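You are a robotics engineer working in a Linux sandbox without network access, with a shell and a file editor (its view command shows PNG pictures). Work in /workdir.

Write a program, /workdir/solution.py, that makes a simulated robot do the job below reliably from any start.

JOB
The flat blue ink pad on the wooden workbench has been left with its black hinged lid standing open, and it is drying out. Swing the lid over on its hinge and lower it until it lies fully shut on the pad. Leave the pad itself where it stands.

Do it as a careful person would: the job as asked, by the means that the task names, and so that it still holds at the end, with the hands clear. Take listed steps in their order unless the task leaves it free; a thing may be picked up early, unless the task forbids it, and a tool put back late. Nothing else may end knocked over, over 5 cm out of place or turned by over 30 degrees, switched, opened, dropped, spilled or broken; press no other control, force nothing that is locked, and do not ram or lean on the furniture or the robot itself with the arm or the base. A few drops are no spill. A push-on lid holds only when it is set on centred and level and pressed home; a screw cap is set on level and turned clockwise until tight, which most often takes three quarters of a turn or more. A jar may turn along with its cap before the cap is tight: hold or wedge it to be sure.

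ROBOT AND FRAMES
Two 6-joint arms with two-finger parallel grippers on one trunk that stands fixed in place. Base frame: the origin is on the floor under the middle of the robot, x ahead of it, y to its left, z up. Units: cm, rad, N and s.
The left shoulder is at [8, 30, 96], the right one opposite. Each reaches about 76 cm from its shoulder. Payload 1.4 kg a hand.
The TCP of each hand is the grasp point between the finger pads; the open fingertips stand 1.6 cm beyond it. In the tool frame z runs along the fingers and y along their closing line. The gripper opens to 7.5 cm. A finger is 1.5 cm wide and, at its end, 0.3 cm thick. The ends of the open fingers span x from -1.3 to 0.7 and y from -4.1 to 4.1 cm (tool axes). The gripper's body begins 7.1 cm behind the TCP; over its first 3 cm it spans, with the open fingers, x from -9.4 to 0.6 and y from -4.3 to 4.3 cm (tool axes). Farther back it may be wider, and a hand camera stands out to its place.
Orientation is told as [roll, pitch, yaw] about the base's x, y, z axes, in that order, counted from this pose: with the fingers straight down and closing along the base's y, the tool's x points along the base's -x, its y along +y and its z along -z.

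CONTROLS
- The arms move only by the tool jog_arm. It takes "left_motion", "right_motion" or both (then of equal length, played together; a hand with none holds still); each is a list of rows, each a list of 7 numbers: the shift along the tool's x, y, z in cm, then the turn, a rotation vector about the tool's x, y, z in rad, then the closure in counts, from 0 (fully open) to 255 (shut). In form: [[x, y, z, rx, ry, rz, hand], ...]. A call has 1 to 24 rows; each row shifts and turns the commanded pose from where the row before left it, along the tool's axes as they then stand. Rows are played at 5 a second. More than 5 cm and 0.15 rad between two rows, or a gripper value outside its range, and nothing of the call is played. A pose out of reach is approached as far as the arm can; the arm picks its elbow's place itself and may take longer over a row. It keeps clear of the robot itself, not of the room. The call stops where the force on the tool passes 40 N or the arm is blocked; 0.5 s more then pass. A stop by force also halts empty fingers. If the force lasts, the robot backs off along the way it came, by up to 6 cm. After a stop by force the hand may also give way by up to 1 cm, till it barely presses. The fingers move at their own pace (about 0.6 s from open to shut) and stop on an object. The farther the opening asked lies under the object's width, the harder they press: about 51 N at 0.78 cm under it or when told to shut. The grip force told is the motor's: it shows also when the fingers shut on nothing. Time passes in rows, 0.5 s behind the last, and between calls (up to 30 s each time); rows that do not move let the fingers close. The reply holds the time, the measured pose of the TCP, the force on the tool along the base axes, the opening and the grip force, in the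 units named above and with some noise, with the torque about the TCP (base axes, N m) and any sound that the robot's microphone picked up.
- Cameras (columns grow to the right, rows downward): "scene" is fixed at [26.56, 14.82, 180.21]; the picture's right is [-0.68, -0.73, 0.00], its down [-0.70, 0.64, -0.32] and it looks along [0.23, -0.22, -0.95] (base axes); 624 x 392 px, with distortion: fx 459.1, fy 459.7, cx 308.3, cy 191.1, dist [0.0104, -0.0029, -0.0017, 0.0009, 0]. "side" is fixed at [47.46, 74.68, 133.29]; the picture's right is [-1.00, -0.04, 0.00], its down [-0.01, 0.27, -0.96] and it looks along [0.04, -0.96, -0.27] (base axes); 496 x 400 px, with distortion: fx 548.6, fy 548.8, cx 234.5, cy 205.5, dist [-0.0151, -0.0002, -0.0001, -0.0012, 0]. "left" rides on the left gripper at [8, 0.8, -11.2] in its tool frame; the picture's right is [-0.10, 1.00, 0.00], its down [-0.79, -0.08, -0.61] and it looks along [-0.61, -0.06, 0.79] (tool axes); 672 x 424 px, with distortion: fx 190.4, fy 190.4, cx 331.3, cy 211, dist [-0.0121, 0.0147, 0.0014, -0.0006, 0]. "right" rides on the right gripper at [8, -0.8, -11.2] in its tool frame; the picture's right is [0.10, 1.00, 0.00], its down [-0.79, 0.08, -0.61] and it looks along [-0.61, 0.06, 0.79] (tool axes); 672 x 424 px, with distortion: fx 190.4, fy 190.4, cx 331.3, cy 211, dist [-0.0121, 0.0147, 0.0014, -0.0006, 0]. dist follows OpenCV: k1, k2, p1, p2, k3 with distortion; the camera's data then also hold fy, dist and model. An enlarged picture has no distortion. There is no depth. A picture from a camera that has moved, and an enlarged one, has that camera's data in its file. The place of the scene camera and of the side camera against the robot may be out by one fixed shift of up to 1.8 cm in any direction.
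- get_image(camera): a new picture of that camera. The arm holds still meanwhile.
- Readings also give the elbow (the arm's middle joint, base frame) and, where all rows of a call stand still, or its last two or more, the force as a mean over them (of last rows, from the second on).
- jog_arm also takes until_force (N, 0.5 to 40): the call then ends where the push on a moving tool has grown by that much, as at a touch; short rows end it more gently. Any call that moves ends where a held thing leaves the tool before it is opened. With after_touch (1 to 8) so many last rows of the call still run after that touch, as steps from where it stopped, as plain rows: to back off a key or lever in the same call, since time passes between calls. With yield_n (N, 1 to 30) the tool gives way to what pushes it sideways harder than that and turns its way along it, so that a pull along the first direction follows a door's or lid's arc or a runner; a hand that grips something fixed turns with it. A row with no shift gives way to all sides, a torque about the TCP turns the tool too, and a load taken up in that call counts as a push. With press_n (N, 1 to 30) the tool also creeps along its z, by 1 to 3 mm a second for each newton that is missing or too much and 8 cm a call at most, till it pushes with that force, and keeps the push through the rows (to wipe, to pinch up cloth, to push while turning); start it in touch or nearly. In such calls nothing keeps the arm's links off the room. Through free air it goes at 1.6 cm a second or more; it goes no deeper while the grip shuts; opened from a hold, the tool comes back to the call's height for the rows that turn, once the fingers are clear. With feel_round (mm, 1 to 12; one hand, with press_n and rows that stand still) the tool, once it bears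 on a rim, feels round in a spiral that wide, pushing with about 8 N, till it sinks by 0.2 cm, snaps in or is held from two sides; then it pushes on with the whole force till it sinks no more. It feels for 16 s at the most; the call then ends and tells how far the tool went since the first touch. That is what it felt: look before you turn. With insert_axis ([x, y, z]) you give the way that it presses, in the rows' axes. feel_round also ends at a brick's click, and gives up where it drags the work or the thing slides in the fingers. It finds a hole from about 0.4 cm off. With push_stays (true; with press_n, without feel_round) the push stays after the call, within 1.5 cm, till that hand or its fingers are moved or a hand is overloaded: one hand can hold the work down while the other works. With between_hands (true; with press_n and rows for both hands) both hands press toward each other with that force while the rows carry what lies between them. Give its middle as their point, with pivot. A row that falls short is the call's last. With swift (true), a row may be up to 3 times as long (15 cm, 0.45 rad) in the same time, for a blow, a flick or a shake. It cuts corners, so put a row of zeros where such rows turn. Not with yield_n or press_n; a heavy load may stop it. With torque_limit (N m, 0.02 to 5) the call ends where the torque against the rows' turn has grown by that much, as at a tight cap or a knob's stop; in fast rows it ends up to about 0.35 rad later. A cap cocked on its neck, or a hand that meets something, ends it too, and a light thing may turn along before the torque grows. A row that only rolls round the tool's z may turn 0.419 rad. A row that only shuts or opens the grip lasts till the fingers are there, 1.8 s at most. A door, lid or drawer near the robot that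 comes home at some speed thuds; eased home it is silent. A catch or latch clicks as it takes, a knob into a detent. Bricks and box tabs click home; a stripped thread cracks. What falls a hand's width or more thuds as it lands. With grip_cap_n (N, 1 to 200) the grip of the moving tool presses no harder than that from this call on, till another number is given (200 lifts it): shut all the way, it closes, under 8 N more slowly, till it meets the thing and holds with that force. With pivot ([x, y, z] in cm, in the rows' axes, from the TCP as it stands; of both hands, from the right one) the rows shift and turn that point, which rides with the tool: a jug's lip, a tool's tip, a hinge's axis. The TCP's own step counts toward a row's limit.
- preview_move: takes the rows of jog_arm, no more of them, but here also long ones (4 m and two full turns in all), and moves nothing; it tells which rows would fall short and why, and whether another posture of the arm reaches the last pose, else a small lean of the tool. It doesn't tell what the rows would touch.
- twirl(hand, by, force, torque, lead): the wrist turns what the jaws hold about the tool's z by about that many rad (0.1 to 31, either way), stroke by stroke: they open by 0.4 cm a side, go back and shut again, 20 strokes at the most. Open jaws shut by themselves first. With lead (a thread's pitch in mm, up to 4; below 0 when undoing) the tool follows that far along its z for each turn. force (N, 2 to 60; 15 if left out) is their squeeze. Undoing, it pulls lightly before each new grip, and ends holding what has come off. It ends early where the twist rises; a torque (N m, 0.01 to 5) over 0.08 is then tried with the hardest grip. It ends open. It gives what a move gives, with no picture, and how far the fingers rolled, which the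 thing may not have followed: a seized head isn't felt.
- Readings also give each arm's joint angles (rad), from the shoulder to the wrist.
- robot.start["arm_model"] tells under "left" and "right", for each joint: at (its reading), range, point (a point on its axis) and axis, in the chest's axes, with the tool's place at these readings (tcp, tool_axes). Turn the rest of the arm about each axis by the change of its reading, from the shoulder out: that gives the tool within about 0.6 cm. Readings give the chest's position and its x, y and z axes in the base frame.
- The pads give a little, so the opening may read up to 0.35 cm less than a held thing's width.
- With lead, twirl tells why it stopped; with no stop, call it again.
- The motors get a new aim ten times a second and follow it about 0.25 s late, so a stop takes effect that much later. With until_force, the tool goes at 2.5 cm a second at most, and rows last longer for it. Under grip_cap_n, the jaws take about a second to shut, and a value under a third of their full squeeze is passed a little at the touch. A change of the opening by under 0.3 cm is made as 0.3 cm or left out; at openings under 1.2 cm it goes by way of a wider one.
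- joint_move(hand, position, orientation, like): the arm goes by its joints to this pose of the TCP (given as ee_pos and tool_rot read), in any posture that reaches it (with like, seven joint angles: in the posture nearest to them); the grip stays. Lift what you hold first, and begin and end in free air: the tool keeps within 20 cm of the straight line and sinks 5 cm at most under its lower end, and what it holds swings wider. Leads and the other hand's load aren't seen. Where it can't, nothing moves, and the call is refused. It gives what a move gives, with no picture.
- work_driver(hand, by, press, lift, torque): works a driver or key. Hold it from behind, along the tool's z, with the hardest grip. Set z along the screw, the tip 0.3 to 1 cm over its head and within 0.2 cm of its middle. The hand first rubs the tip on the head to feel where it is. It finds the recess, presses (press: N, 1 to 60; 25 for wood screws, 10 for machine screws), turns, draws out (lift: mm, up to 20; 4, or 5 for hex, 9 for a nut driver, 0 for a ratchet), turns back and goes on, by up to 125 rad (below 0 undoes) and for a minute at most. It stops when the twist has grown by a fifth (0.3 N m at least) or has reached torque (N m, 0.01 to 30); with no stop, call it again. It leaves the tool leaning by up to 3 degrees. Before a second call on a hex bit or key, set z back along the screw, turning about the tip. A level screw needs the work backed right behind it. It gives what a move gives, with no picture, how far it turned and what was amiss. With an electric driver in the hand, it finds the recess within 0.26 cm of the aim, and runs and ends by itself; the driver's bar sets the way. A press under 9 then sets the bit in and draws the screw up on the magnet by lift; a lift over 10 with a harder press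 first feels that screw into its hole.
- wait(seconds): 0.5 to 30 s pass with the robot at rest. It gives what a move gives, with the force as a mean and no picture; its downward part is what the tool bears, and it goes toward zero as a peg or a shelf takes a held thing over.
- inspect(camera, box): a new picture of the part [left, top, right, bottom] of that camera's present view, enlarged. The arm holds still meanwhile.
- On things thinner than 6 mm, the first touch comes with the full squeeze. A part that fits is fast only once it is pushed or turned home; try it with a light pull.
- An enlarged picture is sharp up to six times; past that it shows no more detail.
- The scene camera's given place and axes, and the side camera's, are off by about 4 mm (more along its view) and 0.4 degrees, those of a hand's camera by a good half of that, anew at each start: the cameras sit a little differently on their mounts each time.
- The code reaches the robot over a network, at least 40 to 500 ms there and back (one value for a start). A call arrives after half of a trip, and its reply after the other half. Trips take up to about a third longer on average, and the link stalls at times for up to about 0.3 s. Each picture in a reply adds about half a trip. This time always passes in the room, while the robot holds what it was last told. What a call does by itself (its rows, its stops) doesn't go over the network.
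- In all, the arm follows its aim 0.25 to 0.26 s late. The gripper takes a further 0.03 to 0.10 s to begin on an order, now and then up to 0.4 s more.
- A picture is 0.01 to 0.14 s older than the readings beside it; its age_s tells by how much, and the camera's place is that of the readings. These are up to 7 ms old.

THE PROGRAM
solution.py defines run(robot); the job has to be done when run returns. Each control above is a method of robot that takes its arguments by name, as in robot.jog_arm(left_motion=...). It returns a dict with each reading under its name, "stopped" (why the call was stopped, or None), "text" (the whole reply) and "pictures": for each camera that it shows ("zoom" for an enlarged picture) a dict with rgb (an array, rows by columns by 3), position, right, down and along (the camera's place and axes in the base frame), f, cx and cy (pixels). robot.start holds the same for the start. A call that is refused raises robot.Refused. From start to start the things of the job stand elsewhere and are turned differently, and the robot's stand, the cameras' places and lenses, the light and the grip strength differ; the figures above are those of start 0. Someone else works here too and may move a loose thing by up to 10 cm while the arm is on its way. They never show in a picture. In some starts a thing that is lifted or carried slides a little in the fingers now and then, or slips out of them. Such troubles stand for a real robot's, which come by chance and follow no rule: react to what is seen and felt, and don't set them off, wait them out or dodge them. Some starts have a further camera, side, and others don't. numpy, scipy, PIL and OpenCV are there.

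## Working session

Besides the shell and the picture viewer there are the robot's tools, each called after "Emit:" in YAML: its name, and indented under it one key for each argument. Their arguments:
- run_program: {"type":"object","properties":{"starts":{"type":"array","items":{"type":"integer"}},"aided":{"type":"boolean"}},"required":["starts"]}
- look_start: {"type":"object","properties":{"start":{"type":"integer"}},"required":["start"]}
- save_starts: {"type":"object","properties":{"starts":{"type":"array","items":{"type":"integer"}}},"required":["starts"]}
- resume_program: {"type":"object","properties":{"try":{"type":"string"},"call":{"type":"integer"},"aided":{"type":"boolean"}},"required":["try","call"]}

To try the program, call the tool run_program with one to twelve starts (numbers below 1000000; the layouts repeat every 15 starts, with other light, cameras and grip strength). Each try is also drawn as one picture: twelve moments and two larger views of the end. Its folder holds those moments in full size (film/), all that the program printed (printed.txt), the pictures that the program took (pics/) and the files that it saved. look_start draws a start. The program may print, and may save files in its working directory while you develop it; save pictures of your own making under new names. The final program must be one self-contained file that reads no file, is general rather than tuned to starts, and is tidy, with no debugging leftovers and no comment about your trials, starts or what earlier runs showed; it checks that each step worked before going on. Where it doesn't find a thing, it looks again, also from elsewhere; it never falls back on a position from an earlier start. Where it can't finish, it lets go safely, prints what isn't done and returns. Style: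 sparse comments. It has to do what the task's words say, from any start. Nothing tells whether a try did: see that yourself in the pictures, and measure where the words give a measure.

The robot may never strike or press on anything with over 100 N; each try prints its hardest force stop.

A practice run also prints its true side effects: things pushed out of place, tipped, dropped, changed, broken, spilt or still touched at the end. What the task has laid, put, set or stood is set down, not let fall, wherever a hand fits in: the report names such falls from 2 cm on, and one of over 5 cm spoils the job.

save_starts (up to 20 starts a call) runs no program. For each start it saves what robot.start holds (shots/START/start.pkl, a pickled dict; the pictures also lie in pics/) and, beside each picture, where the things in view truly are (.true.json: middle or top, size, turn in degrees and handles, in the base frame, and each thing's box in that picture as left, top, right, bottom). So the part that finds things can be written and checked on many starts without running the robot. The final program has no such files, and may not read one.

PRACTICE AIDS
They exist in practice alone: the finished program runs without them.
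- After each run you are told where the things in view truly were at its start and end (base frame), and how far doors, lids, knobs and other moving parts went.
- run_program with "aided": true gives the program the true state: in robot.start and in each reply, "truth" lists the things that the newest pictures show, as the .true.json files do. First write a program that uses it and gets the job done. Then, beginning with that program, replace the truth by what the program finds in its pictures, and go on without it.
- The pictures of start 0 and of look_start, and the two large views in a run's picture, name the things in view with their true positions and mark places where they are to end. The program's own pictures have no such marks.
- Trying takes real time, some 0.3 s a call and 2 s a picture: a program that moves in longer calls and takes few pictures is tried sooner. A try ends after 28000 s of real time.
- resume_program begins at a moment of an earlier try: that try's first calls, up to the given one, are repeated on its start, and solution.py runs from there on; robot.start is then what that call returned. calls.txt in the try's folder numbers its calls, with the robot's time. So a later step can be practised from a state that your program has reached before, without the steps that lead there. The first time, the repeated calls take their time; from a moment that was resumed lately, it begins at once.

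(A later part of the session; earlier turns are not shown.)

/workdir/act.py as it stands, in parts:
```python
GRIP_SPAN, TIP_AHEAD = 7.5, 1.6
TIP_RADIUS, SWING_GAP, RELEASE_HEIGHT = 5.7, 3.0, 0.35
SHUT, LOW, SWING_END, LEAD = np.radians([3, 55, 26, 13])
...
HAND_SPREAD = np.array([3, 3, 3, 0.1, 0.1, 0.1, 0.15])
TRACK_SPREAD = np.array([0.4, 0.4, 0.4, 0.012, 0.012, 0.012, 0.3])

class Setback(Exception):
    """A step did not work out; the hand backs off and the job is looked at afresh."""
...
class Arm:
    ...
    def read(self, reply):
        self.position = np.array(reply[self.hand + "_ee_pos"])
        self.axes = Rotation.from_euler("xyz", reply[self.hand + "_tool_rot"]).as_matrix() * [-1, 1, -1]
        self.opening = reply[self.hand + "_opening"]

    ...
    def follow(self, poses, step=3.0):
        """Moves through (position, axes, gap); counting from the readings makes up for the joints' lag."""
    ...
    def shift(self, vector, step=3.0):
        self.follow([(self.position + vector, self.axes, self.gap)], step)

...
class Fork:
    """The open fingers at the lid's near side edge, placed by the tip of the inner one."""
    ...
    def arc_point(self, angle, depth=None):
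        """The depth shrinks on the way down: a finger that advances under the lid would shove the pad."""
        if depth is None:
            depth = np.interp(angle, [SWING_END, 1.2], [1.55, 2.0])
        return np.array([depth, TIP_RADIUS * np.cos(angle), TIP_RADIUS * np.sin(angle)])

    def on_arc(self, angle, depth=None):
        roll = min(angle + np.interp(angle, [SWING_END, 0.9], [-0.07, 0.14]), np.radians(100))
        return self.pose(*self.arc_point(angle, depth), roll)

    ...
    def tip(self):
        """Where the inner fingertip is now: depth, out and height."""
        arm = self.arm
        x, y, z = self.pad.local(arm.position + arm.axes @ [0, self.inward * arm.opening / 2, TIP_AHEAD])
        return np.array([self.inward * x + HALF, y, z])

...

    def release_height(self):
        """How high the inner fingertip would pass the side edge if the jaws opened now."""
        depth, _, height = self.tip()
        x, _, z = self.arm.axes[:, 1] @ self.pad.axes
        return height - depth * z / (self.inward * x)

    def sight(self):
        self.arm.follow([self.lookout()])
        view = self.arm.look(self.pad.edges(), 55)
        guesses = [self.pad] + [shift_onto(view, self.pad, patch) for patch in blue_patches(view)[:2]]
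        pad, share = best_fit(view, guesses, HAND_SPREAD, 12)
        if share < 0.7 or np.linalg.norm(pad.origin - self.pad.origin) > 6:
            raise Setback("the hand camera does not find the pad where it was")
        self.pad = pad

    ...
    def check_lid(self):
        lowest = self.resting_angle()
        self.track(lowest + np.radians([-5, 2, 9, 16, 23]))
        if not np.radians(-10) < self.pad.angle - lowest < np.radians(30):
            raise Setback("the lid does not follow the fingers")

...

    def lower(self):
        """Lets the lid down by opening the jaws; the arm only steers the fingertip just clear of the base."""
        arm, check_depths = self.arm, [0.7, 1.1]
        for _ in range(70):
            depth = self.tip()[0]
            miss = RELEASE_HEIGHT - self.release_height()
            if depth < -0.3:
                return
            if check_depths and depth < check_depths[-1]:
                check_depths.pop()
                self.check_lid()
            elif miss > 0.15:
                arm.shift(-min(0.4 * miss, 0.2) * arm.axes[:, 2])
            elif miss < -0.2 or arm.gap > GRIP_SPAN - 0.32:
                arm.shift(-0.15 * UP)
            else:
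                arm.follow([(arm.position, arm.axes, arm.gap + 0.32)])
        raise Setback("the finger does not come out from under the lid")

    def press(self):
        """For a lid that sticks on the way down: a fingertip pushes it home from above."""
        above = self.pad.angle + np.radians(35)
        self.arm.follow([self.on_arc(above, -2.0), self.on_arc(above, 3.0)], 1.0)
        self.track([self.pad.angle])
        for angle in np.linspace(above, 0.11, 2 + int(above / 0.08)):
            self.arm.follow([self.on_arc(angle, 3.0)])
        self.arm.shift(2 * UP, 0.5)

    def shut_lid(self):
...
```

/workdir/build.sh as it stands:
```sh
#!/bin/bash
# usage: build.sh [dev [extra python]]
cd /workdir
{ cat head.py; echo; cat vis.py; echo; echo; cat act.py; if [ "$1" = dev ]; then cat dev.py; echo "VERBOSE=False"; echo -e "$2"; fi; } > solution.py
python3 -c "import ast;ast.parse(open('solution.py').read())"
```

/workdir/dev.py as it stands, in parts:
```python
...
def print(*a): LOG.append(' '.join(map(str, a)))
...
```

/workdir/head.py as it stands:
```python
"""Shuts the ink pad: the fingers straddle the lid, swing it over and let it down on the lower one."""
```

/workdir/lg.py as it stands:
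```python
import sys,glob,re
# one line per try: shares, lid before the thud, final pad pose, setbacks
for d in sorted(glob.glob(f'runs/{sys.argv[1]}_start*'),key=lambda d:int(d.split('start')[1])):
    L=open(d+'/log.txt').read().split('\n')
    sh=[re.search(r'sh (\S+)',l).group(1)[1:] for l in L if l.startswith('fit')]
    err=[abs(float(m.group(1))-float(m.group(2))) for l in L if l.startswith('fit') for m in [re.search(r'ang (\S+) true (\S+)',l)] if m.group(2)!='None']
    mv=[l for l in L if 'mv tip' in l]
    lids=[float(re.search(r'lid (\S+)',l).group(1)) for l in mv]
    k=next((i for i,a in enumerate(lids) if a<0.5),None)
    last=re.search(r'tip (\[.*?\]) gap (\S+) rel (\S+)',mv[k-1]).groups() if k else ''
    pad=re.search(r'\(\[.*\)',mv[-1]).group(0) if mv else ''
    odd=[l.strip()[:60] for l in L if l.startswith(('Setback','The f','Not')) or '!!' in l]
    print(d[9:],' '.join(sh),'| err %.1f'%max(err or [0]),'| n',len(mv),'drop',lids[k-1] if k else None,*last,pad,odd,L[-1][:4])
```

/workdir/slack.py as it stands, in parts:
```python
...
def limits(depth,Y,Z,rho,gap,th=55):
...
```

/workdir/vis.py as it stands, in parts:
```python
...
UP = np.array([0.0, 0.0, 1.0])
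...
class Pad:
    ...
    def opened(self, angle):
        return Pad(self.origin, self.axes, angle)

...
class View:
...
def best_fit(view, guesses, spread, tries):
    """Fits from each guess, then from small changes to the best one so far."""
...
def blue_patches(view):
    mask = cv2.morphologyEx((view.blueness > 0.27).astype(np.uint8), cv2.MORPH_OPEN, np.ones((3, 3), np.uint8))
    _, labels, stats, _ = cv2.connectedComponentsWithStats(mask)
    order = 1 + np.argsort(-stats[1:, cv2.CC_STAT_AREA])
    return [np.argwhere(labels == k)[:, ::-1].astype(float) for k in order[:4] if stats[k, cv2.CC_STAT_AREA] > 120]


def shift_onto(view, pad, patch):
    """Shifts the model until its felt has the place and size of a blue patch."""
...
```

```bash
cd /workdir && python3 lg.py 010; grep -v 'mv tip' runs/010_start6/log.txt | cut -c1-125; echo; grep -v 'mv tip' runs/010_start7/log.txt | cut -c1-125
```

```text
start0 .90 .92 .81 .81 .79 .78 .78 .74 .65 .67 .00 | err 0.6 | n 30 drop 1.7 [-0.16  5.98  0.03] 7.5 0.25 ([63.0, -6.4, 90.7], -180.0) [] Done
start2 .91 .92 .78 .76 .76 .77 .79 .79 .70 .69 .69 .96 | err 1.4 | n 29 drop 2.2 [-0.25  5.88  0.08] 7.4 0.43 ([63.1, -11.3, 90.7], 179.0) ["!! jog_arm ['heard: thud']"] Done
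start4 .91 .92 .78 .77 .81 .82 .86 .77 .79 .77 .69 .67 .73 .99 | err 1.3 | n 28 drop 5.5 [-0.03  5.95  0.44] 6.8 0.48 ([63.0, -6.4, 90.7], 180.0) ["!! jog_arm ['heard: thud']"] Done
start6 .94 .78 .94 .89 .70 .55 .64 .79 .79 .84 .78 .78 .73 .71 .72 .99 | err 2.1 | n 70 drop 8.6 [0.17 6.33 0.54] 7.5 0.25 ([63.1, -6.3, 90.7], 179.0) ['Setback: the hand camera does not find the pad where it was.', 'Setback: the finger does not come out from under the lid.', "!! jog_arm ['heard: thud']"] Done
start7 .96 .86 .85 .82 .85 .81 .80 .81 .73 .72 .76 .92 | err 0.7 | n 70 drop 8.5 [0.18 6.53 0.58] 7.5 0.28 ([63.1, -1.3, 90.7], 180.0) ['Setback: the finger does not come out from under the lid.', "!! jog_arm ['heard: thud']"] Done
start8 .91 .88 .79 .85 .76 .77 .80 .76 .72 .73 .73 .99 | err 0.8 | n 29 drop 2.0 [-0.18  5.84  0.17] 6.5 0.42 ([68.0, -11.4, 90.7], -180.0) ["!! jog_arm ['heard: thud']"] Done

fit0 [ 63.4  -10.85  90.  ] rot [-0.  -0.1 -0.5] ang 92.0 true 92.2 sh 0.94 tip  2.1s
plan right 55 [1. 0. 0.]
cal 7.5 [ 0.09 -0.19 -0.1 ]
fit1 [ 88.46 -11.06 100.84] rot [ 1.9 -1.1  0.1] ang 92.0 true 92.2 sh 0.78 tip [-31.5    3.49   0.16] 0.8s
Setback: the hand camera does not find the pad where it was.
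fit2 [ 63.42 -10.86  89.94] rot [ 0.1 -0.1 -0.5] ang 92.0 true 92.2 sh 0.94 tip  2.1s
plan right 55 [1. 0. 0.]
cal 7.5 [ 0.08 -0.19 -0.08]
fit3 [63.62 -8.84 91.96] rot [ 2.4 -2.2  3.3] ang 90.8 true 92.2 sh 0.89 tip [-6.15  1.97  8.5 ] 0.9s
fit4 [63.71 -9.01 91.96] rot [ 2.4 -2.6  4.6] ang 90.1 true 92.2 sh 0.70 tip [-2.76  1.8   6.23] 0.6s
fit5 [63.61 -9.15 91.96] rot [ 2.  -2.6  4. ] ang 90.2 true 92.2 sh 0.55 tip [-1.48  1.18  4.92] 0.6s
fit6 [63.25 -9.29 92.04] rot [ 1.3 -2.4  2. ] ang 90.9 true 92.2 sh 0.64 tip [-0.57  1.28  5.87] 0.6s
fit7 [62.92 -9.29 92.09] rot [ 0.8 -2.3  0.1] ang 92.2 true 92.2 sh 0.79 tip [-0.75  0.66  5.48] 0.6s
fit8 [62.93 -9.3  92.12] rot [ 0.8 -2.3 -0. ] ang 92.4 true 92.2 sh 0.79 tip [-1.35  1.14  5.31] 0.6s
fit9 [63.26 -9.47 91.92] rot [ 1.2 -2.2  1.1] ang 91.5 true 92.2 sh 0.84 tip [1.77 1.35 6.08] 0.6s
fit10 [62.89 -9.27 91.94] rot [ 0.9 -2.1  0.2] ang 83.3 true 83.6 sh 0.78 tip [2.18 2.36 4.97] 1.0s
fit11 [62.86 -9.18 91.84] rot [ 1.1 -2.3  0.1] ang 62.3 true 62.4 sh 0.78 tip [1.79 3.92 3.98] 1.0s
fit12 [62.74 -9.08 91.74] rot [ 1.  -2.3 -0.2] ang 37.9 true 37.6 sh 0.73 tip [1.79 5.08 2.76] 0.9s
fit13 [62.79 -9.21 91.77] rot [ 1.1 -2.2 -0.2] ang 22.3 true 22.3 sh 0.71 tip [1.01 5.6  1.68] 0.9s
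fit14 [62.8  -9.19 91.76] rot [ 1.  -2.3 -0.4] ang 16.0 true 16.0 sh 0.72 tip [0.64 5.8  1.22] 0.8s
Setback: the finger does not come out from under the lid.
   !! jog_arm ['heard: thud']
fit15 [ 63.51 -10.72  89.93] rot [ 0.1  0.1 -1.2] ang -0.3 true -0.0 sh 0.99 tip  0.5s
Done: the lid lies shut on the pad.


fit0 [63.6  -6.34 89.49] rot [ 0.   0.  -0.6] ang 91.8 true 92.2 sh 0.96 tip  2.2s
plan right 55 [1. 0. 0.]
cal 7.5 [-0.13  0.11  0.14]
fit1 [63.04 -4.03 91.9 ] rot [ 3.9 -1.8 -1.3] ang 92.7 true 92.2 sh 0.86 tip [-5.38  0.88  8.33] 0.9s
fit2 [62.94 -4.44 91.96] rot [ 3.9 -1.8 -1.4] ang 92.2 true 92.2 sh 0.85 tip [-2.65  1.66  6.11] 0.5s
fit3 [62.98 -4.54 91.96] rot [ 3.7 -2.  -1.6] ang 92.4 true 92.2 sh 0.82 tip [-1.47  1.05  4.91] 0.6s
fit4 [63.18 -4.39 91.94] rot [ 4.2 -2.1 -0. ] ang 91.5 true 92.2 sh 0.85 tip [-1.36  1.23  5.49] 0.5s
fit5 [63.05 -4.46 91.89] rot [ 3.6 -1.9 -1.4] ang 92.3 true 92.2 sh 0.81 tip [2.11 1.06 6.11] 0.5s
fit6 [62.81 -4.13 91.67] rot [ 3.8 -1.9 -1.2] ang 85.2 true 85.2 sh 0.80 tip [2.47 2.35 5.39] 0.9s
fit7 [62.77 -4.17 91.39] rot [ 4.  -2.2 -1.1] ang 62.7 true 62.4 sh 0.81 tip [1.68 4.05 4.14] 1.0s
fit8 [62.62 -4.32 91.17] rot [ 4.1 -2.1 -1.1] ang 34.6 true 34.4 sh 0.73 tip [1.58 5.34 2.56] 0.9s
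fit9 [62.61 -4.3  91.13] rot [ 4.3 -2.1 -1. ] ang 23.7 true 23.7 sh 0.72 tip [1.11 5.75 1.87] 0.9s
fit10 [62.62 -4.36 91.15] rot [ 4.3 -2.1 -1.1] ang 14.2 true 14.5 sh 0.76 tip [0.6  6.15 1.12] 0.9s
Setback: the finger does not come out from under the lid.
   !! jog_arm ['heard: thud']
fit11 [63.6  -6.28 89.56] rot [-0.4 -0.1 -0.8] ang -0.7 true -0.0 sh 0.92 tip  0.5s
Done: the lid lies shut on the pad.
```

```bash
cd /workdir && grep 'mv tip' runs/010_start7/log.txt | cut -c1-70 | awk 'NR<=34 || NR%6==0'; cat sf.py | head -20; python3 sf.py runs/010_start6 1 3 4 5 7 9
```

```text
   mv tip [1.45 5.13 2.4 ] gap 3.0 rel 0.36 rest 34.3 lid 34.5 ([63.0,
   mv tip [1.53 5.42 2.45] gap 3.3 rel 0.30 rest 33.8 lid 32.9 ([63.0,
   mv tip [1.45 5.49 2.35] gap 3.6 rel 0.30 rest 32.1 lid 31.2 ([63.0,
   mv tip [1.34 5.58 2.2 ] gap 4.0 rel 0.30 rest 29.9 lid 28.8 ([63.0,
   mv tip [1.25 5.64 2.08] gap 4.3 rel 0.32 rest 28.1 lid 26.9 ([63.0,
   mv tip [1.18 5.68 1.96] gap 4.6 rel 0.30 rest 26.5 lid 25.1 ([63.0,
   mv tip [1.09 5.75 1.84] gap 4.9 rel 0.31 rest 24.6 lid 23.8 ([63.0,
   mv tip [1.04 5.81 1.75] gap 5.2 rel 0.28 rest 23.4 lid 22.3 ([63.0,
   mv tip [0.94 5.87 1.6 ] gap 5.6 rel 0.26 rest 21.3 lid 20.4 ([63.0,
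   mv tip [0.85 5.96 1.49] gap 5.9 rel 0.29 rest 19.4 lid 18.9 ([63.0,
   mv tip [0.78 6.   1.38] gap 6.2 rel 0.28 rest 17.9 lid 17.4 ([63.0,
   mv tip [0.7  6.05 1.27] gap 6.5 rel 0.27 rest 16.3 lid 16.0 ([63.0,
   mv tip [0.62 6.1  1.14] gap 6.8 rel 0.26 rest 14.6 lid 14.5 ([63.0,
   mv tip [0.52 6.21 1.01] gap 7.1 rel 0.27 rest 12.5 lid 12.9 ([63.0,
   mv tip [0.41 6.28 0.84] gap 7.5 rel 0.26 rest 10.2 lid 11.0 ([63.0,
   mv tip [0.46 6.33 0.86] gap 7.5 rel 0.21 rest 10.6 lid 11.3 ([63.0,
   mv tip [0.51 6.38 0.89] gap 7.5 rel 0.16 rest 11.0 lid 11.6 ([63.0,
   mv tip [0.49 6.4  0.89] gap 7.5 rel 0.18 rest 10.9 lid 11.5 ([63.0,
   mv tip [0.49 6.39 0.81] gap 7.5 rel 0.11 rest 10.2 lid 10.7 ([63.0,
   mv tip [0.48 6.39 0.8 ] gap 7.5 rel 0.11 rest 10.0 lid 10.6 ([63.0,
   mv tip [0.48 6.39 0.79] gap 7.5 rel 0.10 rest 10.0 lid 10.4 ([63.0,
   mv tip [0.4  6.39 0.71] gap 7.5 rel 0.13 rest 8.9 lid 9.2 ([63.0, -
   mv tip [0.37 6.4  0.68] gap 7.5 rel 0.14 rest 8.4 lid 8.7 ([63.0, -
   mv tip [0.32 6.39 0.7 ] gap 7.5 rel 0.24 rest 8.3 lid 8.7 ([63.0, -
   mv tip [0.3  6.41 0.67] gap 7.5 rel 0.24 rest 7.9 lid 8.7 ([63.0, -
   mv tip [0.33 6.39 0.66] gap 7.5 rel 0.19 rest 7.9 lid 8.6 ([63.0, -
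   mv tip [0.33 6.39 0.67] gap 7.5 rel 0.20 rest 8.0 lid 8.7 ([63.0, -
   mv tip [0.31 6.42 0.68] gap 7.5 rel 0.24 rest 8.0 lid 8.7 ([63.0, -
   mv tip [0.31 6.41 0.66] gap 7.5 rel 0.20 rest 7.8 lid 8.6 ([63.0, -
   mv tip [0.32 6.4  0.65] gap 7.5 rel 0.17 rest 7.8 lid 8.6 ([63.0, -
   mv tip [0.32 6.4  0.66] gap 7.5 rel 0.18 rest 7.9 lid 8.6 ([63.0, -
   mv tip [0.3  6.41 0.67] gap 7.5 rel 0.22 rest 7.9 lid 8.6 ([63.0, -
   mv tip [0.3  6.39 0.64] gap 7.5 rel 0.19 rest 7.6 lid 8.6 ([63.0, -
   mv tip [0.3  6.4  0.66] gap 7.5 rel 0.22 rest 7.8 lid 8.7 ([63.0, -
   mv tip [0.27 6.42 0.68] gap 7.5 rel 0.26 rest 7.7 lid 8.7 ([63.0, -
   mv tip [0.25 6.41 0.64] gap 7.5 rel 0.27 rest 7.3 lid 8.6 ([63.0, -
   mv tip [0.24 6.4  0.61] gap 7.5 rel 0.25 rest 6.9 lid 8.5 ([63.0, -
   mv tip [0.23 6.42 0.56] gap 7.5 rel 0.20 rest 6.4 lid 8.5 ([63.0, -
   mv tip [0.24 6.42 0.54] gap 7.5 rel 0.15 rest 6.3 lid 8.5 ([63.0, -
   mv tip [0.21 6.43 0.57] gap 7.5 rel 0.22 rest 6.4 lid 8.5 ([63.0, -
import sys,pickle
from ov import *
def load(f):
    v=View(f['pic']); v.hidden=f['hidden']; return v
def show(F,ids,cols=3,scale=0.95,pads=None,out='m.png'):
    ims=[]
        f=F[i]; v=load(f); p=Pad(*f['pad']) if pads is None else pads[k]
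        im=draw(v,p,scale)
        cs,_=cv2.findContours(cv2.resize(v.hidden,None,fx=scale,fy=scale,interpolation=0),0,1); cv2.drawContours(im,cs,-1,(0,200,0),1)
        cv2.putText(im,f"{i} a={np.degrees(p.angle):.1f} t={f['true']} sh={f['share']:.2f}",(5,18),0,.55,(255,0,255),2); ims.append(im)
    tile(ims,cols,out)
if __name__=='__main__':
    F=pickle.load(open(sys.argv[1]+'/fits.pkl','rb')); show(F,list(map(int,sys.argv[2:])))
```

View /workdir/m.png

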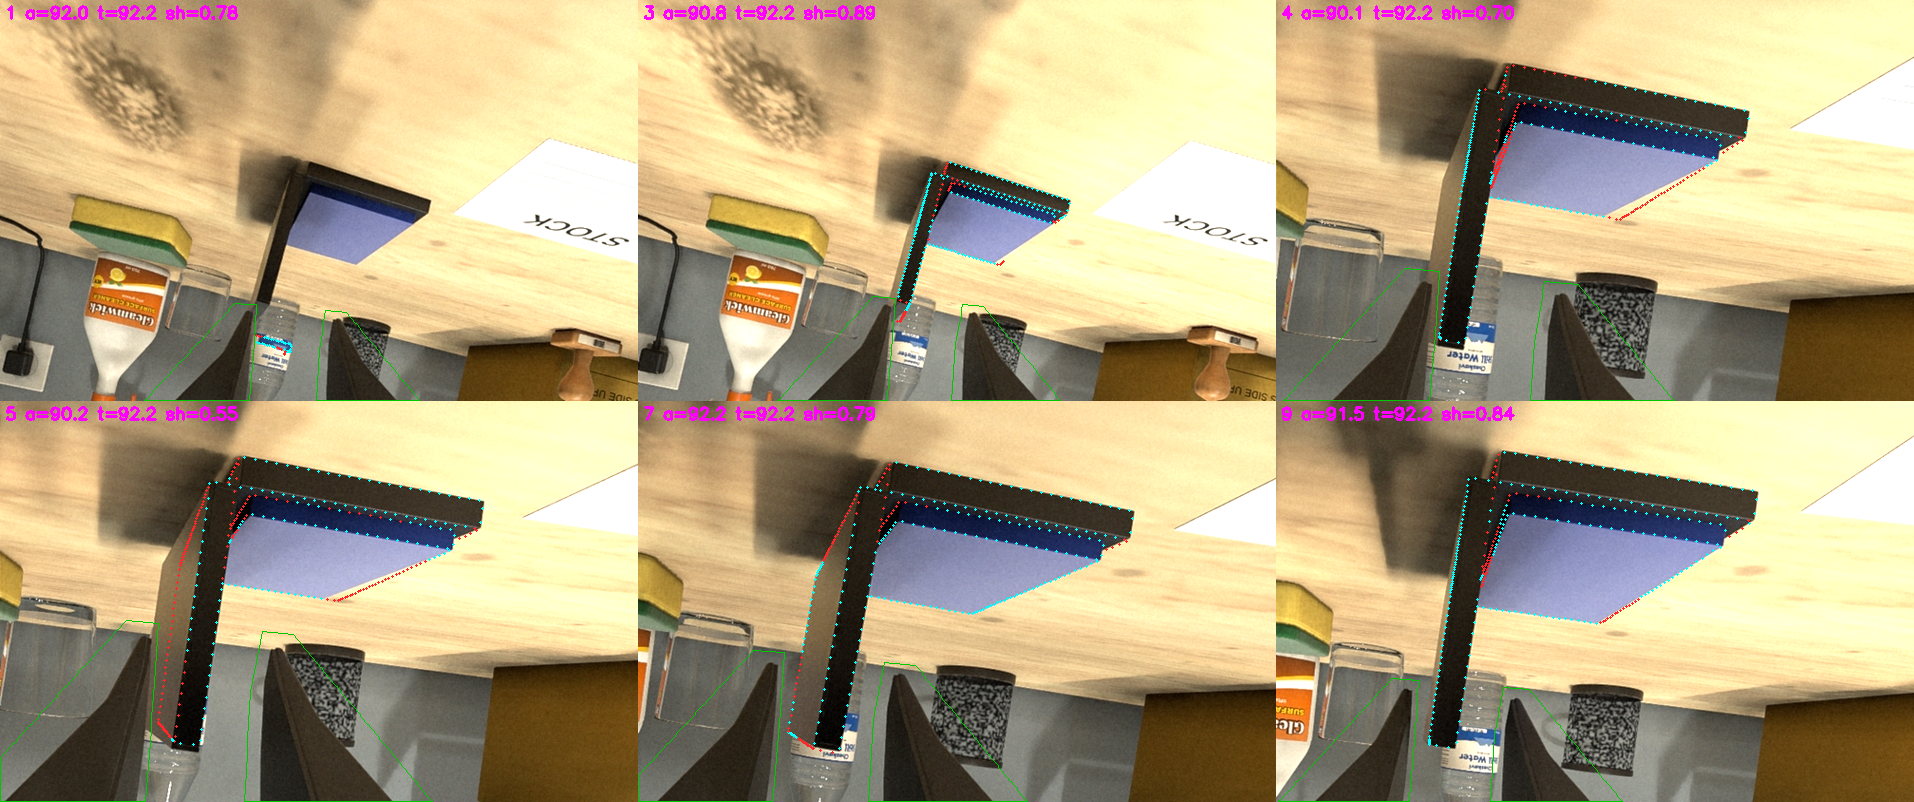

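```bash
cd /workdir && grep 'mv tip' runs/010_start2/log.txt | cut -c1-95 | head -14; grep 'mv tip' runs/010_start6/log.txt | cut -c1-95 | head -4; python3 - <<'E'
import numpy as np,slack
for D,gap,R in ((1.7,3.0,5.7),(2.2,3.0,5.7),(1.7,3.3,5.7)):
    print(D,gap,[(phi,*map(float,slack.limits(D,R*np.cos(np.radians(phi)),R*np.sin(np.radians(phi)),phi+np.interp(phi,[26,52],[-4,8]),gap))) for phi in (79,65,52,43,35,26)])
E
cat refit.py
```

```text
   mv tip [1.62 5.24 2.67] gap 3.0 rel 0.32 rest 36.8 lid 37.2 ([63.0, -11.4, 90.7], 180.0) 
   mv tip [1.71 5.18 2.52] gap 3.0 rel 0.03 rest 36.6 lid 36.7 ([63.0, -11.4, 90.7], 180.0) 
   mv tip [1.7  5.18 2.52] gap 3.0 rel 0.04 rest 36.6 lid 36.6 ([63.0, -11.4, 90.7], -180.0) 
   mv tip [1.56 5.15 2.3 ] gap 3.0 rel 0.08 rest 34.2 lid 34.3 ([63.0, -11.4, 90.7], -180.0) 
   mv tip [1.5  5.14 2.21] gap 3.0 rel 0.07 rest 33.2 lid 33.4 ([63.0, -11.4, 90.7], -180.0) 
   mv tip [1.46 5.24 2.21] gap 3.0 rel 0.11 rest 32.4 lid 32.6 ([63.0, -11.4, 90.7], -180.0) 
   mv tip [1.33 5.27 2.07] gap 3.0 rel 0.17 rest 30.2 lid 30.5 ([63.0, -11.4, 90.7], -180.0) 
   mv tip [1.34 5.25 2.07] gap 3.0 rel 0.16 rest 30.4 lid 30.4 ([63.0, -11.4, 90.7], -180.0) 
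   mv tip [1.19 5.22 1.81] gap 3.0 rel 0.14 rest 27.3 lid 27.5 ([63.0, -11.4, 90.7], -180.0) 
   mv tip [1.08 5.27 1.74] gap 3.0 rel 0.23 rest 25.7 lid 25.7 ([63.0, -11.4, 90.7], -180.0) 
   mv tip [0.94 5.2  1.55] gap 3.4 rel 0.26 rest 23.2 lid 23.9 ([63.0, -11.4, 90.7], -180.0) 
   mv tip [0.83 5.3  1.44] gap 3.6 rel 0.29 rest 21.1 lid 22.6 ([63.0, -11.4, 90.7], -180.0) 
   mv tip [0.77 5.32 1.33] gap 3.9 rel 0.27 rest 19.5 lid 21.1 ([63.0, -11.4, 90.7], -180.0) 
   mv tip [0.67 5.41 1.21] gap 4.2 rel 0.29 rest 17.4 lid 19.7 ([63.0, -11.4, 90.7], -180.0) 
   mv tip [1.7  5.21 2.65] gap 3.0 rel 0.22 rest 37.4 lid 37.8 ([63.0, -6.4, 90.7], 180.0) 
   mv tip [1.67 5.17 2.59] gap 3.3 rel 0.21 rest 37.0 lid 35.1 ([63.0, -6.4, 90.7], 180.0) 
   mv tip [1.58 5.25 2.46] gap 3.6 rel 0.21 rest 35.0 lid 33.3 ([63.0, -6.4, 90.7], 180.0) 
   mv tip [1.5  5.29 2.35] gap 4.0 rel 0.21 rest 33.4 lid 31.5 ([63.0, -6.4, 90.7], 180.0) 
1.7 3.0 [(79, 81.2, 100.1), (65, 69.5, 86.5), (52, 58.5, 73.6), (43, 50.7, 62.9), (35, 43.9, 53.4), (26, 36.8, 42.7)]
2.2 3.0 [(79, 81.2, 100.1), (65, 70.2, 86.5), (52, 59.9, 73.6), (43, 52.5, 62.9), (35, 46.5, 53.4), (26, 39.7, 42.7)]
1.7 3.3 [(79, 81.2, 102.6), (65, 69.5, 88.9), (52, 58.5, 75.9), (43, 50.7, 65.4), (35, 43.9, 55.7), (26, 36.8, 44.8)]
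import sys,pickle,time
from sf import *
TR=np.array([0.4,0.4,0.4,0.012,0.012,0.012,0.3])
F=pickle.load(open(sys.argv[1]+'/fits.pkl','rb')); prev=None; pads={}
for i,f in enumerate(F):
    v=load(f); G=[Pad(*g) for g in f['guesses']]; sp=f['spread']
    track=sp[0]<2
    if track: G=[prev.opened(G[0].angle+d) for d in (-.2,-.1,0,.1)]; sp=TR
    t=time.time(); p,sh=best_fit(v,G,sp,8); prev=p; pads[i]=p; f['share']=sh
    print(i,desc(p),'true',f['true'],'corner',p.world([-5.5,6,0]),f'sh {sh:.2f} {time.time()-t:.1f}s')
ids=list(map(int,sys.argv[2:]))
if ids: show(F,ids,pads=[pads[i] for i in ids])
pickle.dump({i:(p.origin,p.axes,p.angle) for i,p in pads.items()},open(sys.argv[1]+'/refit.pkl','wb'))
```

```bash
cd /workdir && cat > t_sight.py <<'E'
import sys,pickle,glob,time
exec(open('head.py').read()+open('vis.py').read())
from multiprocessing import Pool
np.set_printoptions(precision=1,suppress=True,linewidth=200)
def load(f):
    v=View(f['pic']); v.hidden=f['hidden']; return v
def rv(p): return np.degrees(Rotation.from_matrix(p.axes).as_rotvec())
def job(a):
    d,tries,ys=a
    F=pickle.load(open(d+'/fits.pkl','rb')); out=[]; pad=None
    ref=[Pad(*f['pad']) for f in F if f['spread'][0]<2 and f['true']<70][0]
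    for f in F:
        if f['spread'][3]==0.1:
            G=[Pad(*g) for g in f['guesses']]; G=[g for g in G if np.linalg.norm(g.origin-G[0].origin)<6]
            pad,sh=best_fit(load(f),G,f['spread'],tries); out.append('S')
        elif f['spread'][0]<2 and f['true']>80:
            pad,sh=best_fit(load(f),[pad.opened(g[2]) if len(f['guesses'])>1 else pad for g in f['guesses']],np.array([.4,.4,.4,.012,.012,ys,.3]),8)
        else: continue
        out.append('%+.1f/%.0f'%(rv(pad)[2]-rv(ref)[2],100*sh))
    return d[5:]+' '+' '.join(out)
D=sorted(sum([glob.glob(f'runs/{r}_start*') for r in sys.argv[1:]],[]))
with Pool(8) as P:
    for tries,ys in ((12,.012),(30,.03)):
        print(tries,ys); print('\n'.join(P.map(job,[(d,tries,ys) for d in D])))
E
nproc; OMP_NUM_THREADS=1 python3 t_sight.py 010
```

```text
2
12 0.012
010_start0 S -0.6/92 -0.5/81 -0.5/81 -0.5/79 -0.1/78
010_start2 S -0.6/92 -0.4/78 -0.3/76 -0.3/76 -0.3/77 -0.1/79
010_start4 S +1.5/92 +2.4/78 -0.0/77 +0.1/81 -0.0/82 +0.8/86 -0.2/77 -0.0/79
010_start6 S +2.1/91 S +3.2/89 +4.6/70 +3.9/55 +1.9/64 -0.0/79 -0.1/79 +1.0/84 +0.1/78
010_start7 S -0.1/86 -0.3/85 -0.4/82 +1.1/85 -0.3/81 -0.0/80
010_start8 S -0.3/88 -0.9/79 +0.7/85 -0.3/76 -0.4/77 -0.1/80
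30 0.03
010_start0 S -0.6/91 -0.5/81 -0.5/81 -0.5/79 -0.1/78
010_start2 S -0.5/92 +1.3/82 -0.3/76 -0.3/76 -0.3/77 -0.1/79
010_start4 S +1.5/92 +2.4/78 -0.2/78 +0.0/81 -0.0/82 +0.8/86 -0.2/78 -0.0/79
010_start6 S +2.1/91 S +3.2/89 -0.3/79 -0.2/81 -0.1/80 -0.1/79 -0.1/79 +1.1/84 +0.1/79
010_start7 S -0.1/86 -0.3/85 -0.4/82 +1.1/85 -0.3/81 -0.0/80
010_start8 S -0.3/88 -0.9/79 +0.8/85 -0.3/76 -0.4/77 -0.1/80
```

```bash
cd /workdir && python3 - <<'E'
s=open('act.py').read()
s=s.replace("TIP_RADIUS, SWING_GAP, RELEASE_HEIGHT = 5.7, 3.0, 0.35","TIP_RADIUS, SWING_GAP, RELEASE_HEIGHT = 5.7, 3.3, 0.5\nJAW_STEP = 0.32")
s=s.replace("0.012, 0.012, 0.012, 0.3]","0.012, 0.012, 0.03, 0.3]")
s=s.replace("[1.55, 2.0]","[1.5, 2.0]").replace("[-0.07, 0.14]","[0.0, 0.14]")
a=s.index("    def release_height(self):"); b=s.index("    def sight(self):")
s=s[:a]+s[b:]
s=s.replace('''        guesses = [self.pad] + [shift_onto(view, self.pad, patch) for patch in blue_patches(view)[:2]]
        pad, share = best_fit(view, guesses, HAND_SPREAD, 12)
        if share < 0.7 or np.linalg.norm(pad.origin - self.pad.origin) > 6:
''','''        shifted = [shift_onto(view, self.pad, patch) for patch in blue_patches(view)]
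        guesses = [self.pad] + [g for g in shifted if np.linalg.norm(g.origin - self.pad.origin) < 7]
        pad, share = best_fit(view, guesses, HAND_SPREAD, 12)
        if share < 0.7:
''')
a=s.index("    def lower(self):"); b=s.index("    def press(self):")
s=s[:a]+'''    def lower(self):
        """Lets the lid down by opening the jaws, which is smoother than moving the arm.

        The arm only steers, so that the inner fingertip passes just above the base's edge.
        """
        arm, check_depths = self.arm, [0.7, 1.1]
        for _ in range(70):
            depth, _, height = self.tip()
            along, opens = arm.axes[:, 2], self.inward * arm.axes[:, 1]
            back, _, down = -opens @ self.pad.axes * [self.inward, 1, 1]
            too_low = RELEASE_HEIGHT - (height - depth * down / back)
            jaw_travel = (GRIP_SPAN - arm.gap) / 2
            if depth < -0.35 or 2 * jaw_travel < JAW_STEP:
                return
            if check_depths and depth < check_depths[-1]:
                check_depths.pop()
                self.check_lid()
            elif too_low > 0.12:
                arm.shift(-min(0.4 * too_low, 0.2) * along)
            elif too_low < -0.2:
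                arm.shift(-0.12 * UP - 0.04 * along)
            elif depth - back * jaw_travel > -0.25 and height > 1.4:
                arm.shift(0.2 * opens)
            else:
                arm.follow([(arm.position, arm.axes, arm.gap + JAW_STEP)])
        raise Setback("the finger does not come out from under the lid")

'''+s[b:]
open('act.py','w').write(s)
d=open('dev.py').read()
if 'release_height = ' not in d:
    d+='''
def _rel(self):
    depth, _, height = self.tip(); x, _, z = self.arm.axes[:, 1] @ self.pad.axes
    return height - depth * z / (self.inward * x)
Fork.release_height = _rel
'''
open('dev.py','w').write(d)
E
./build.sh dev "VERBOSE=True"
```

```text
(no output)
```

Emit:
run_program:
  starts: [6,7,9,10,11]
  aided: true

```text
start 6: the program ran to its end; ended at 105 s after 65 calls; force stops 0; side effects: none; picture: runs/011_start6/film.png
truly, at the start (base frame, cm): ink pad lid middle [63.0, -10.7, 94.4], turned to 92.2 degrees (shut 0.0, open 180.0); stock card middle [54.8, 21.0, 90.0], turned -90.0 degrees; boxed bulb middle [57.8, 37.0, 95.7], turned -77.0 degrees; boxed bulb middle [54.8, 48.0, 95.7], turned -90.0 degrees; stock card middle [53.8, 5.0, 90.0], turned -85.0 degrees; right dispatch bench drawer middle [64.5, -15.9, 77.8], slid to 0.0 (shut 0.0, open 41.5); ink pad middle [63.0, -6.4, 90.7], turned -180.0 degrees; rubber stamp middle [73.8, 25.3, 93.9], turned -90.0 degrees; boxed bulb middle [56.8, 60.0, 95.7], turned -78.0 degrees; desk fan speed dial middle [67.3, -52.0, 94.7], turned to 0.0 degrees (shut 0.0, open 120.0); sponge middle [76.8, -23.0, 91.6]; front open carton flap middle [75.3, 40.0, 107.8], turned to 135.0 degrees (shut 0.0, open 150.0); desk fan middle [74.3, -52.0, 109.9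], turned -90.0 degrees
truly, at the end (base frame, cm): ink pad lid middle [63.0, -6.3, 91.4], turned to -0.0 degrees (shut 0.0, open 180.0); stock card middle [54.8, 21.0, 90.0], turned -90.0 degrees; boxed bulb middle [57.8, 37.0, 95.7], turned -77.0 degrees; boxed bulb middle [54.8, 48.0, 95.7], turned -90.0 degrees; stock card middle [53.8, 5.0, 90.0], turned -85.0 degrees; rubber stamp middle [73.8, 25.3, 93.9], turned -90.0 degrees; boxed bulb middle [56.8, 60.0, 95.7], turned -78.0 degrees; ink pad middle [63.0, -6.3, 90.7], turned 180.0 degrees; desk fan speed dial middle [67.3, -52.0, 94.7], turned to 0.0 degrees (shut 0.0, open 120.0); right dispatch bench drawer middle [64.5, -15.9, 77.8], slid to 0.0 (shut 0.0, open 41.5); desk fan vanes middle [70.1, -52.0, 116.5], turned to 0.0 degrees (shut 0.0, open 180.0); sponge middle [76.8, -23.0, 91.6]; desk fan middle [74.3, -52.0, 109.9], turned -90.0 degrees; front open carton flap middle [75.3, 40.0, 107.8], turned to 135.0 degrees (shut 0.0, open 150.0)
truly, parts that move: ink pad lid turns from 0 (shut) to 180 (open) degrees: 92.2 at the start, -0 to 92.2 on the way, -0 at the end; right dispatch bench drawer slides from 0 (shut) to 415 (open) mm: 0 at the start, 0 to 0 on the way, 0 at the end; desk fan speed dial turns from 0 (shut) to 120 (open) degrees: 0 at the start, 0 to 0 on the way, 0 at the end; front open carton flap turns from 0 (shut) to 150 (open) degrees: 135 at the start, 135 to 135 on the way, 135 at the end; right open carton flap turns from 0 (shut) to 150 (open) degrees: 118 at the start, 118 to 118 on the way, 118 at the end; desk fan vanes turns from 0 (shut) to 180 (open) degrees: 0 at the start, 0 to 0 on the way, 0 at the end
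Done: the lid lies shut on the pad.

start 7: the program ran to its end; ended at 103 s after 75 calls; force stops 0; side effects: none; picture: runs/011_start7/film.png
truly, at the start (base frame, cm): ink pad lid middle [63.0, -5.7, 94.4], turned to 92.2 degrees (shut 0.0, open 180.0); stock card middle [54.8, 26.0, 90.0], turned -90.0 degrees; boxed bulb middle [57.8, 42.0, 95.7], turned -77.0 degrees; stock card middle [53.8, 10.0, 90.0], turned -85.0 degrees; boxed bulb middle [54.8, 53.0, 95.7], turned -90.0 degrees; desk fan speed dial middle [67.3, -47.0, 94.7], turned to 0.0 degrees (shut 0.0, open 120.0); right dispatch bench drawer middle [64.5, -10.9, 77.8], slid to 0.0 (shut 0.0, open 41.5); rubber stamp middle [68.3, 14.0, 93.9], turned -90.0 degrees; ink pad middle [63.0, -1.4, 90.7], turned -180.0 degrees; sponge middle [76.8, -18.0, 91.6]; boxed bulb middle [56.8, 65.0, 95.7], turned -78.0 degrees; desk fan middle [74.3, -47.0, 109.9], turned -90.0 degrees; front open carton flap middle [75.3, 45.0, 107.8], turned to 135.0 degrees (shut 0.0, open 150.0); desk fan vanes middle [70.1, -47.0, 116.5], turned to 0.0 degrees (shut 0.0, open 180.0)
truly, at the end (base frame, cm): ink pad lid middle [63.0, -1.3, 91.4], turned to -0.0 degrees (shut 0.0, open 180.0); stock card middle [54.8, 26.0, 90.0], turned -90.0 degrees; boxed bulb middle [57.8, 42.0, 95.7], turned -77.0 degrees; stock card middle [53.8, 10.0, 90.0], turned -85.0 degrees; boxed bulb middle [54.8, 53.0, 95.7], turned -90.0 degrees; desk fan speed dial middle [67.3, -47.0, 94.7], turned to 0.0 degrees (shut 0.0, open 120.0); rubber stamp middle [68.3, 14.0, 93.9], turned -90.0 degrees; desk fan vanes middle [70.1, -47.0, 116.5], turned to 0.0 degrees (shut 0.0, open 180.0); desk fan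 middle [74.3, -47.0, 109.9], turned -90.0 degrees; ink pad middle [63.0, -1.3, 90.7], turned 180.0 degrees; boxed bulb middle [56.8, 65.0, 95.7], turned -78.0 degrees; sponge middle [76.8, -18.0, 91.6]; right dispatch bench drawer middle [64.5, -10.9, 77.8], slid to 0.0 (shut 0.0, open 41.5); front open carton flap middle [75.3, 45.0, 107.8], turned to 135.0 degrees (shut 0.0, open 150.0)
truly, parts that move: ink pad lid turns from 0 (shut) to 180 (open) degrees: 92.2 at the start, -0 to 92.2 on the way, -0 at the end; desk fan speed dial turns from 0 (shut) to 120 (open) degrees: 0 at the start, 0 to 0 on the way, 0 at the end; right dispatch bench drawer slides from 0 (shut) to 415 (open) mm: 0 at the start, 0 to 0 on the way, 0 at the end; front open carton flap turns from 0 (shut) to 150 (open) degrees: 135 at the start, 135 to 135 on the way, 135 at the end; desk fan vanes turns from 0 (shut) to 180 (open) degrees: 0 at the start, 0 to 0 on the way, 0 at the end; right open carton flap turns from 0 (shut) to 150 (open) degrees: 118 at the start, 118 to 118 on the way, 118 at the end
Done: the lid lies shut on the pad.

start 9: the program ran to its end; ended at 102 s after 103 calls; force stops 0; side effects: none; picture: runs/011_start9/film.png
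truly, at the start (base frame, cm): ink pad lid middle [63.0, -10.7, 94.4], turned to 92.2 degrees (shut 0.0, open 180.0); stock card middle [54.8, 21.0, 90.0], turned -90.0 degrees; boxed bulb middle [57.8, 37.0, 95.7], turned -77.0 degrees; boxed bulb middle [54.8, 48.0, 95.7], turned -90.0 degrees; stock card middle [53.8, 5.0, 90.0], turned -85.0 degrees; right dispatch bench drawer middle [64.5, -15.9, 77.8], slid to 0.0 (shut 0.0, open 41.5); rubber stamp middle [61.8, 9.0, 93.9], turned -90.0 degrees; ink pad middle [63.0, -6.4, 90.7], turned -180.0 degrees; boxed bulb middle [56.8, 60.0, 95.7], turned -78.0 degrees; desk fan speed dial middle [67.3, -52.0, 94.7], turned to 0.0 degrees (shut 0.0, open 120.0); sponge middle [76.8, -23.0, 91.6]; front open carton flap middle [75.3, 40.0, 107.8], turned to 135.0 degrees (shut 0.0, open 150.0); desk fan middle [74.3, -52.0, 109.9], turned -90.0 degrees
truly, at the end (base frame, cm): ink pad lid middle [62.9, -6.0, 91.4], turned to -0.0 degrees (shut 0.0, open 180.0); stock card middle [53.8, 5.0, 90.0], turned -85.0 degrees; ink pad middle [62.9, -6.0, 90.7], turned 178.0 degrees; rubber stamp middle [61.8, 9.0, 93.9], turned -90.0 degrees; stock card middle [54.8, 21.0, 90.0], turned -90.0 degrees; boxed bulb middle [57.8, 37.0, 95.7], turned -77.0 degrees; right dispatch bench drawer middle [64.5, -15.9, 77.8], slid to 0.0 (shut 0.0, open 41.5); boxed bulb middle [54.8, 48.0, 95.7], turned -90.0 degrees; sponge middle [76.8, -23.0, 91.6]; boxed bulb middle [56.8, 60.0, 95.7], turned -78.0 degrees; front open carton flap middle [75.3, 40.0, 107.8], turned to 135.0 degrees (shut 0.0, open 150.0); tumbler middle [93.8, -17.0, 94.6], turned 180.0 degrees
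truly, parts that move: ink pad lid turns from 0 (shut) to 180 (open) degrees: 92.2 at the start, -0 to 92.2 on the way, -0 at the end; right dispatch bench drawer slides from 0 (shut) to 415 (open) mm: 0 at the start, 0 to 0 on the way, 0 at the end; desk fan speed dial turns from 0 (shut) to 120 (open) degrees: 0 at the start, 0 to 0 on the way, 0 at the end; front open carton flap turns from 0 (shut) to 150 (open) degrees: 135 at the start, 135 to 135 on the way, 135 at the end; right open carton flap turns from 0 (shut) to 150 (open) degrees: 118 at the start, 118 to 118 on the way, 118 at the end
Done: the lid lies shut on the pad.

start 10: the program ran to its end; ended at 93 s after 87 calls; force stops 0; side effects: none; picture: runs/011_start10/film.png
truly, at the start (base frame, cm): ink pad lid middle [63.0, -15.7, 94.4], turned to 92.2 degrees (shut 0.0, open 180.0); boxed bulb middle [57.8, 32.0, 95.7], turned -77.0 degrees; stock card middle [54.8, 16.0, 90.0], turned -90.0 degrees; boxed bulb middle [54.8, 43.0, 95.7], turned -90.0 degrees; right dispatch bench drawer middle [64.5, -20.9, 77.8], slid to 0.0 (shut 0.0, open 41.5); ink pad middle [63.0, -11.4, 90.7], turned -180.0 degrees; boxed bulb middle [56.8, 55.0, 95.7], turned -78.0 degrees; stock card middle [53.8, 0.0, 90.0], turned -85.0 degrees; sponge middle [76.8, -28.0, 91.6]; rubber stamp middle [73.8, -11.6, 93.9], turned -90.0 degrees; desk fan speed dial middle [67.3, -57.0, 94.7], turned to 0.0 degrees (shut 0.0, open 120.0); front open carton flap middle [75.3, 35.0, 107.8], turned to 135.0 degrees (shut 0.0, open 150.0); left dispatch bench drawer middle [64.5, 64.9, 77.8], slid to 0.0 (shut 0.0, open 41.5)
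truly, at the end (base frame, cm): ink pad lid middle [63.1, -11.3, 91.4], turned to -0.0 degrees (shut 0.0, open 180.0); boxed bulb middle [57.8, 32.0, 95.7], turned -77.0 degrees; stock card middle [54.8, 16.0, 90.0], turned -90.0 degrees; boxed bulb middle [54.8, 43.0, 95.7], turned -90.0 degrees; boxed bulb middle [56.8, 55.0, 95.7], turned -78.0 degrees; ink pad middle [63.1, -11.3, 90.7], turned 180.0 degrees; stock card middle [53.8, 0.0, 90.0], turned -85.0 degrees; right dispatch bench drawer middle [64.5, -20.9, 77.8], slid to 0.0 (shut 0.0, open 41.5); sponge middle [76.8, -28.0, 91.6]; desk fan speed dial middle [67.3, -57.0, 94.7], turned to 0.0 degrees (shut 0.0, open 120.0); rubber stamp middle [73.8, -11.6, 93.9], turned -90.0 degrees; front open carton flap middle [75.3, 35.0, 107.8], turned to 135.0 degrees (shut 0.0, open 150.0); desk fan vanes middle [70.1, -57.0, 116.5], turned to 0.0 degrees (shut 0.0, open 180.0); desk fan middle [74.3, -57.0, 109.9], turned -90.0 degrees; left dispatch bench drawer middle [64.5, 64.9, 77.8], slid to 0.0 (shut 0.0, open 41.5)
truly, parts that move: ink pad lid turns from 0 (shut) to 180 (open) degrees: 92.2 at the start, -0 to 92.2 on the way, -0 at the end; right dispatch bench drawer slides from 0 (shut) to 415 (open) mm: 0 at the start, 0 to 0 on the way, 0 at the end; desk fan speed dial turns from 0 (shut) to 120 (open) degrees: 0 at the start, 0 to 0 on the way, 0 at the end; front open carton flap turns from 0 (shut) to 150 (open) degrees: 135 at the start, 135 to 135 on the way, 135 at the end; left dispatch bench drawer slides from 0 (shut) to 415 (open) mm: 0 at the start, 0 to 0 on the way, 0 at the end; right open carton flap turns from 0 (shut) to 150 (open) degrees: 118 at the start, 118 to 118 on the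 way, 118 at the end; desk fan vanes turns from 0 (shut) to 180 (open) degrees: 0 at the start, 0 to 0 on the way, 0 at the end
Done: the lid lies shut on the pad.

start 11: the program ran to its end; ended at 86 s after 73 calls; force stops 0; side effects: none; picture: runs/011_start11/film.png
truly, at the start (base frame, cm): ink pad lid middle [63.0, -15.7, 94.4], turned to 92.2 degrees (shut 0.0, open 180.0); boxed bulb middle [57.8, 32.0, 95.7], turned -77.0 degrees; boxed bulb middle [54.8, 43.0, 95.7], turned -90.0 degrees; stock card middle [54.8, 16.0, 90.0], turned -90.0 degrees; right dispatch bench drawer middle [64.5, -20.9, 77.8], slid to 0.0 (shut 0.0, open 41.5); ink pad middle [63.0, -11.4, 90.7], turned -180.0 degrees; boxed bulb middle [56.8, 55.0, 95.7], turned -78.0 degrees; stock card middle [53.8, 0.0, 90.0], turned -85.0 degrees; sponge middle [76.8, -28.0, 91.6]; desk fan speed dial middle [67.3, -57.0, 94.7], turned to 0.0 degrees (shut 0.0, open 120.0); front open carton flap middle [75.3, 35.0, 107.8], turned to 135.0 degrees (shut 0.0, open 150.0); left dispatch bench drawer middle [64.5, 64.9, 77.8], slid to 0.0 (shut 0.0, open 41.5)
truly, at the end (base frame, cm): ink pad lid middle [63.1, -11.4, 91.4], turned to -0.0 degrees (shut 0.0, open 180.0); boxed bulb middle [57.8, 32.0, 95.7], turned -77.0 degrees; boxed bulb middle [54.8, 43.0, 95.7], turned -90.0 degrees; stock card middle [54.8, 16.0, 90.0], turned -90.0 degrees; boxed bulb middle [56.8, 55.0, 95.7], turned -78.0 degrees; ink pad middle [63.1, -11.4, 90.7], turned 180.0 degrees; stock card middle [53.8, 0.0, 90.0], turned -85.0 degrees; right dispatch bench drawer middle [64.5, -20.9, 77.8], slid to 0.0 (shut 0.0, open 41.5); sponge middle [76.8, -28.0, 91.6]; desk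 fan speed dial middle [67.3, -57.0, 94.7], turned to 0.0 degrees (shut 0.0, open 120.0); front open carton flap middle [75.3, 35.0, 107.8], turned to 135.0 degrees (shut 0.0, open 150.0); desk fan vanes middle [70.1, -57.0, 116.5], turned to 0.0 degrees (shut 0.0, open 180.0); desk fan middle [74.3, -57.0, 109.9], turned -90.0 degrees; left dispatch bench drawer middle [64.5, 64.9, 77.8], slid to 0.0 (shut 0.0, open 41.5)
truly, parts that move: ink pad lid turns from 0 (shut) to 180 (open) degrees: 92.2 at the start, -0 to 92.2 on the way, -0 at the end; right dispatch bench drawer slides from 0 (shut) to 415 (open) mm: 0 at the start, 0 to 0 on the way, 0 at the end; desk fan speed dial turns from 0 (shut) to 120 (open) degrees: 0 at the start, 0 to 0 on the way, 0 at the end; front open carton flap turns from 0 (shut) to 150 (open) degrees: 135 at the start, 135 to 135 on the way, 135 at the end; left dispatch bench drawer slides from 0 (shut) to 415 (open) mm: 0 at the start, 0 to 0 on the way, 0 at the end; desk fan vanes turns from 0 (shut) to 180 (open) degrees: 0 at the start, 0 to 0 on the way, 0 at the end; right open carton flap turns from 0 (shut) to 150 (open) degrees: 118 at the start, 118 to 118 on the way, 118 at the end
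Done: the lid lies shut on the pad.
```

```bash
cd /workdir && python3 lg.py 011
```

```text
start6 .94 .89 .78 .78 .80 .82 .78 .80 .78 .72 .78 .99 | err 1.0 | n 29 drop 15.5 [0.59 6.19 1.31] 7.4 0.38 ([63.0, -6.3, 90.7], 180.0) ["!! jog_arm ['heard: thud']"] Done
start7 .96 .85 .85 .82 .83 .81 .82 .83 .76 .78 .78 .90 | err 1.4 | n 39 drop 7.9 [0.08 6.61 0.76] 7.1 0.63 ([63.0, -1.3, 90.7], 180.0) ["!! jog_arm ['heard: thud']"] Done
start9 .74 .88 .82 .81 .81 .80 .79 .79 .71 .72 .51 .74 | err 2.1 | n 70 drop 14.0 [0.25 6.94 1.31] 6.5 0.78 ([62.9, -6.0, 90.7], 178.0) ['Setback: the finger does not come out from under the lid.', "!! jog_arm ['heard: thud']", 'Setback: the arm fell short of its pose.'] Done
start10 .92 .77 .67 .52 .74 .75 .75 .76 .80 .80 .80 .68 .69 .00 | err 1.3 | n 42 drop 9.9 [0.23 5.82 0.84] 7.1 0.49 ([63.1, -11.3, 90.7], 180.0) ["!! jog_arm ['heard: thud']"] Done
start11 .95 .94 .78 .79 .78 .80 .80 .77 .75 .78 .00 | err 0.8 | n 38 drop 1.8 [-0.32  5.89  0.23] 6.9 0.68 ([63.1, -11.4, 90.7], 180.0) ["!! jog_arm ['heard: thud']"] Done
```

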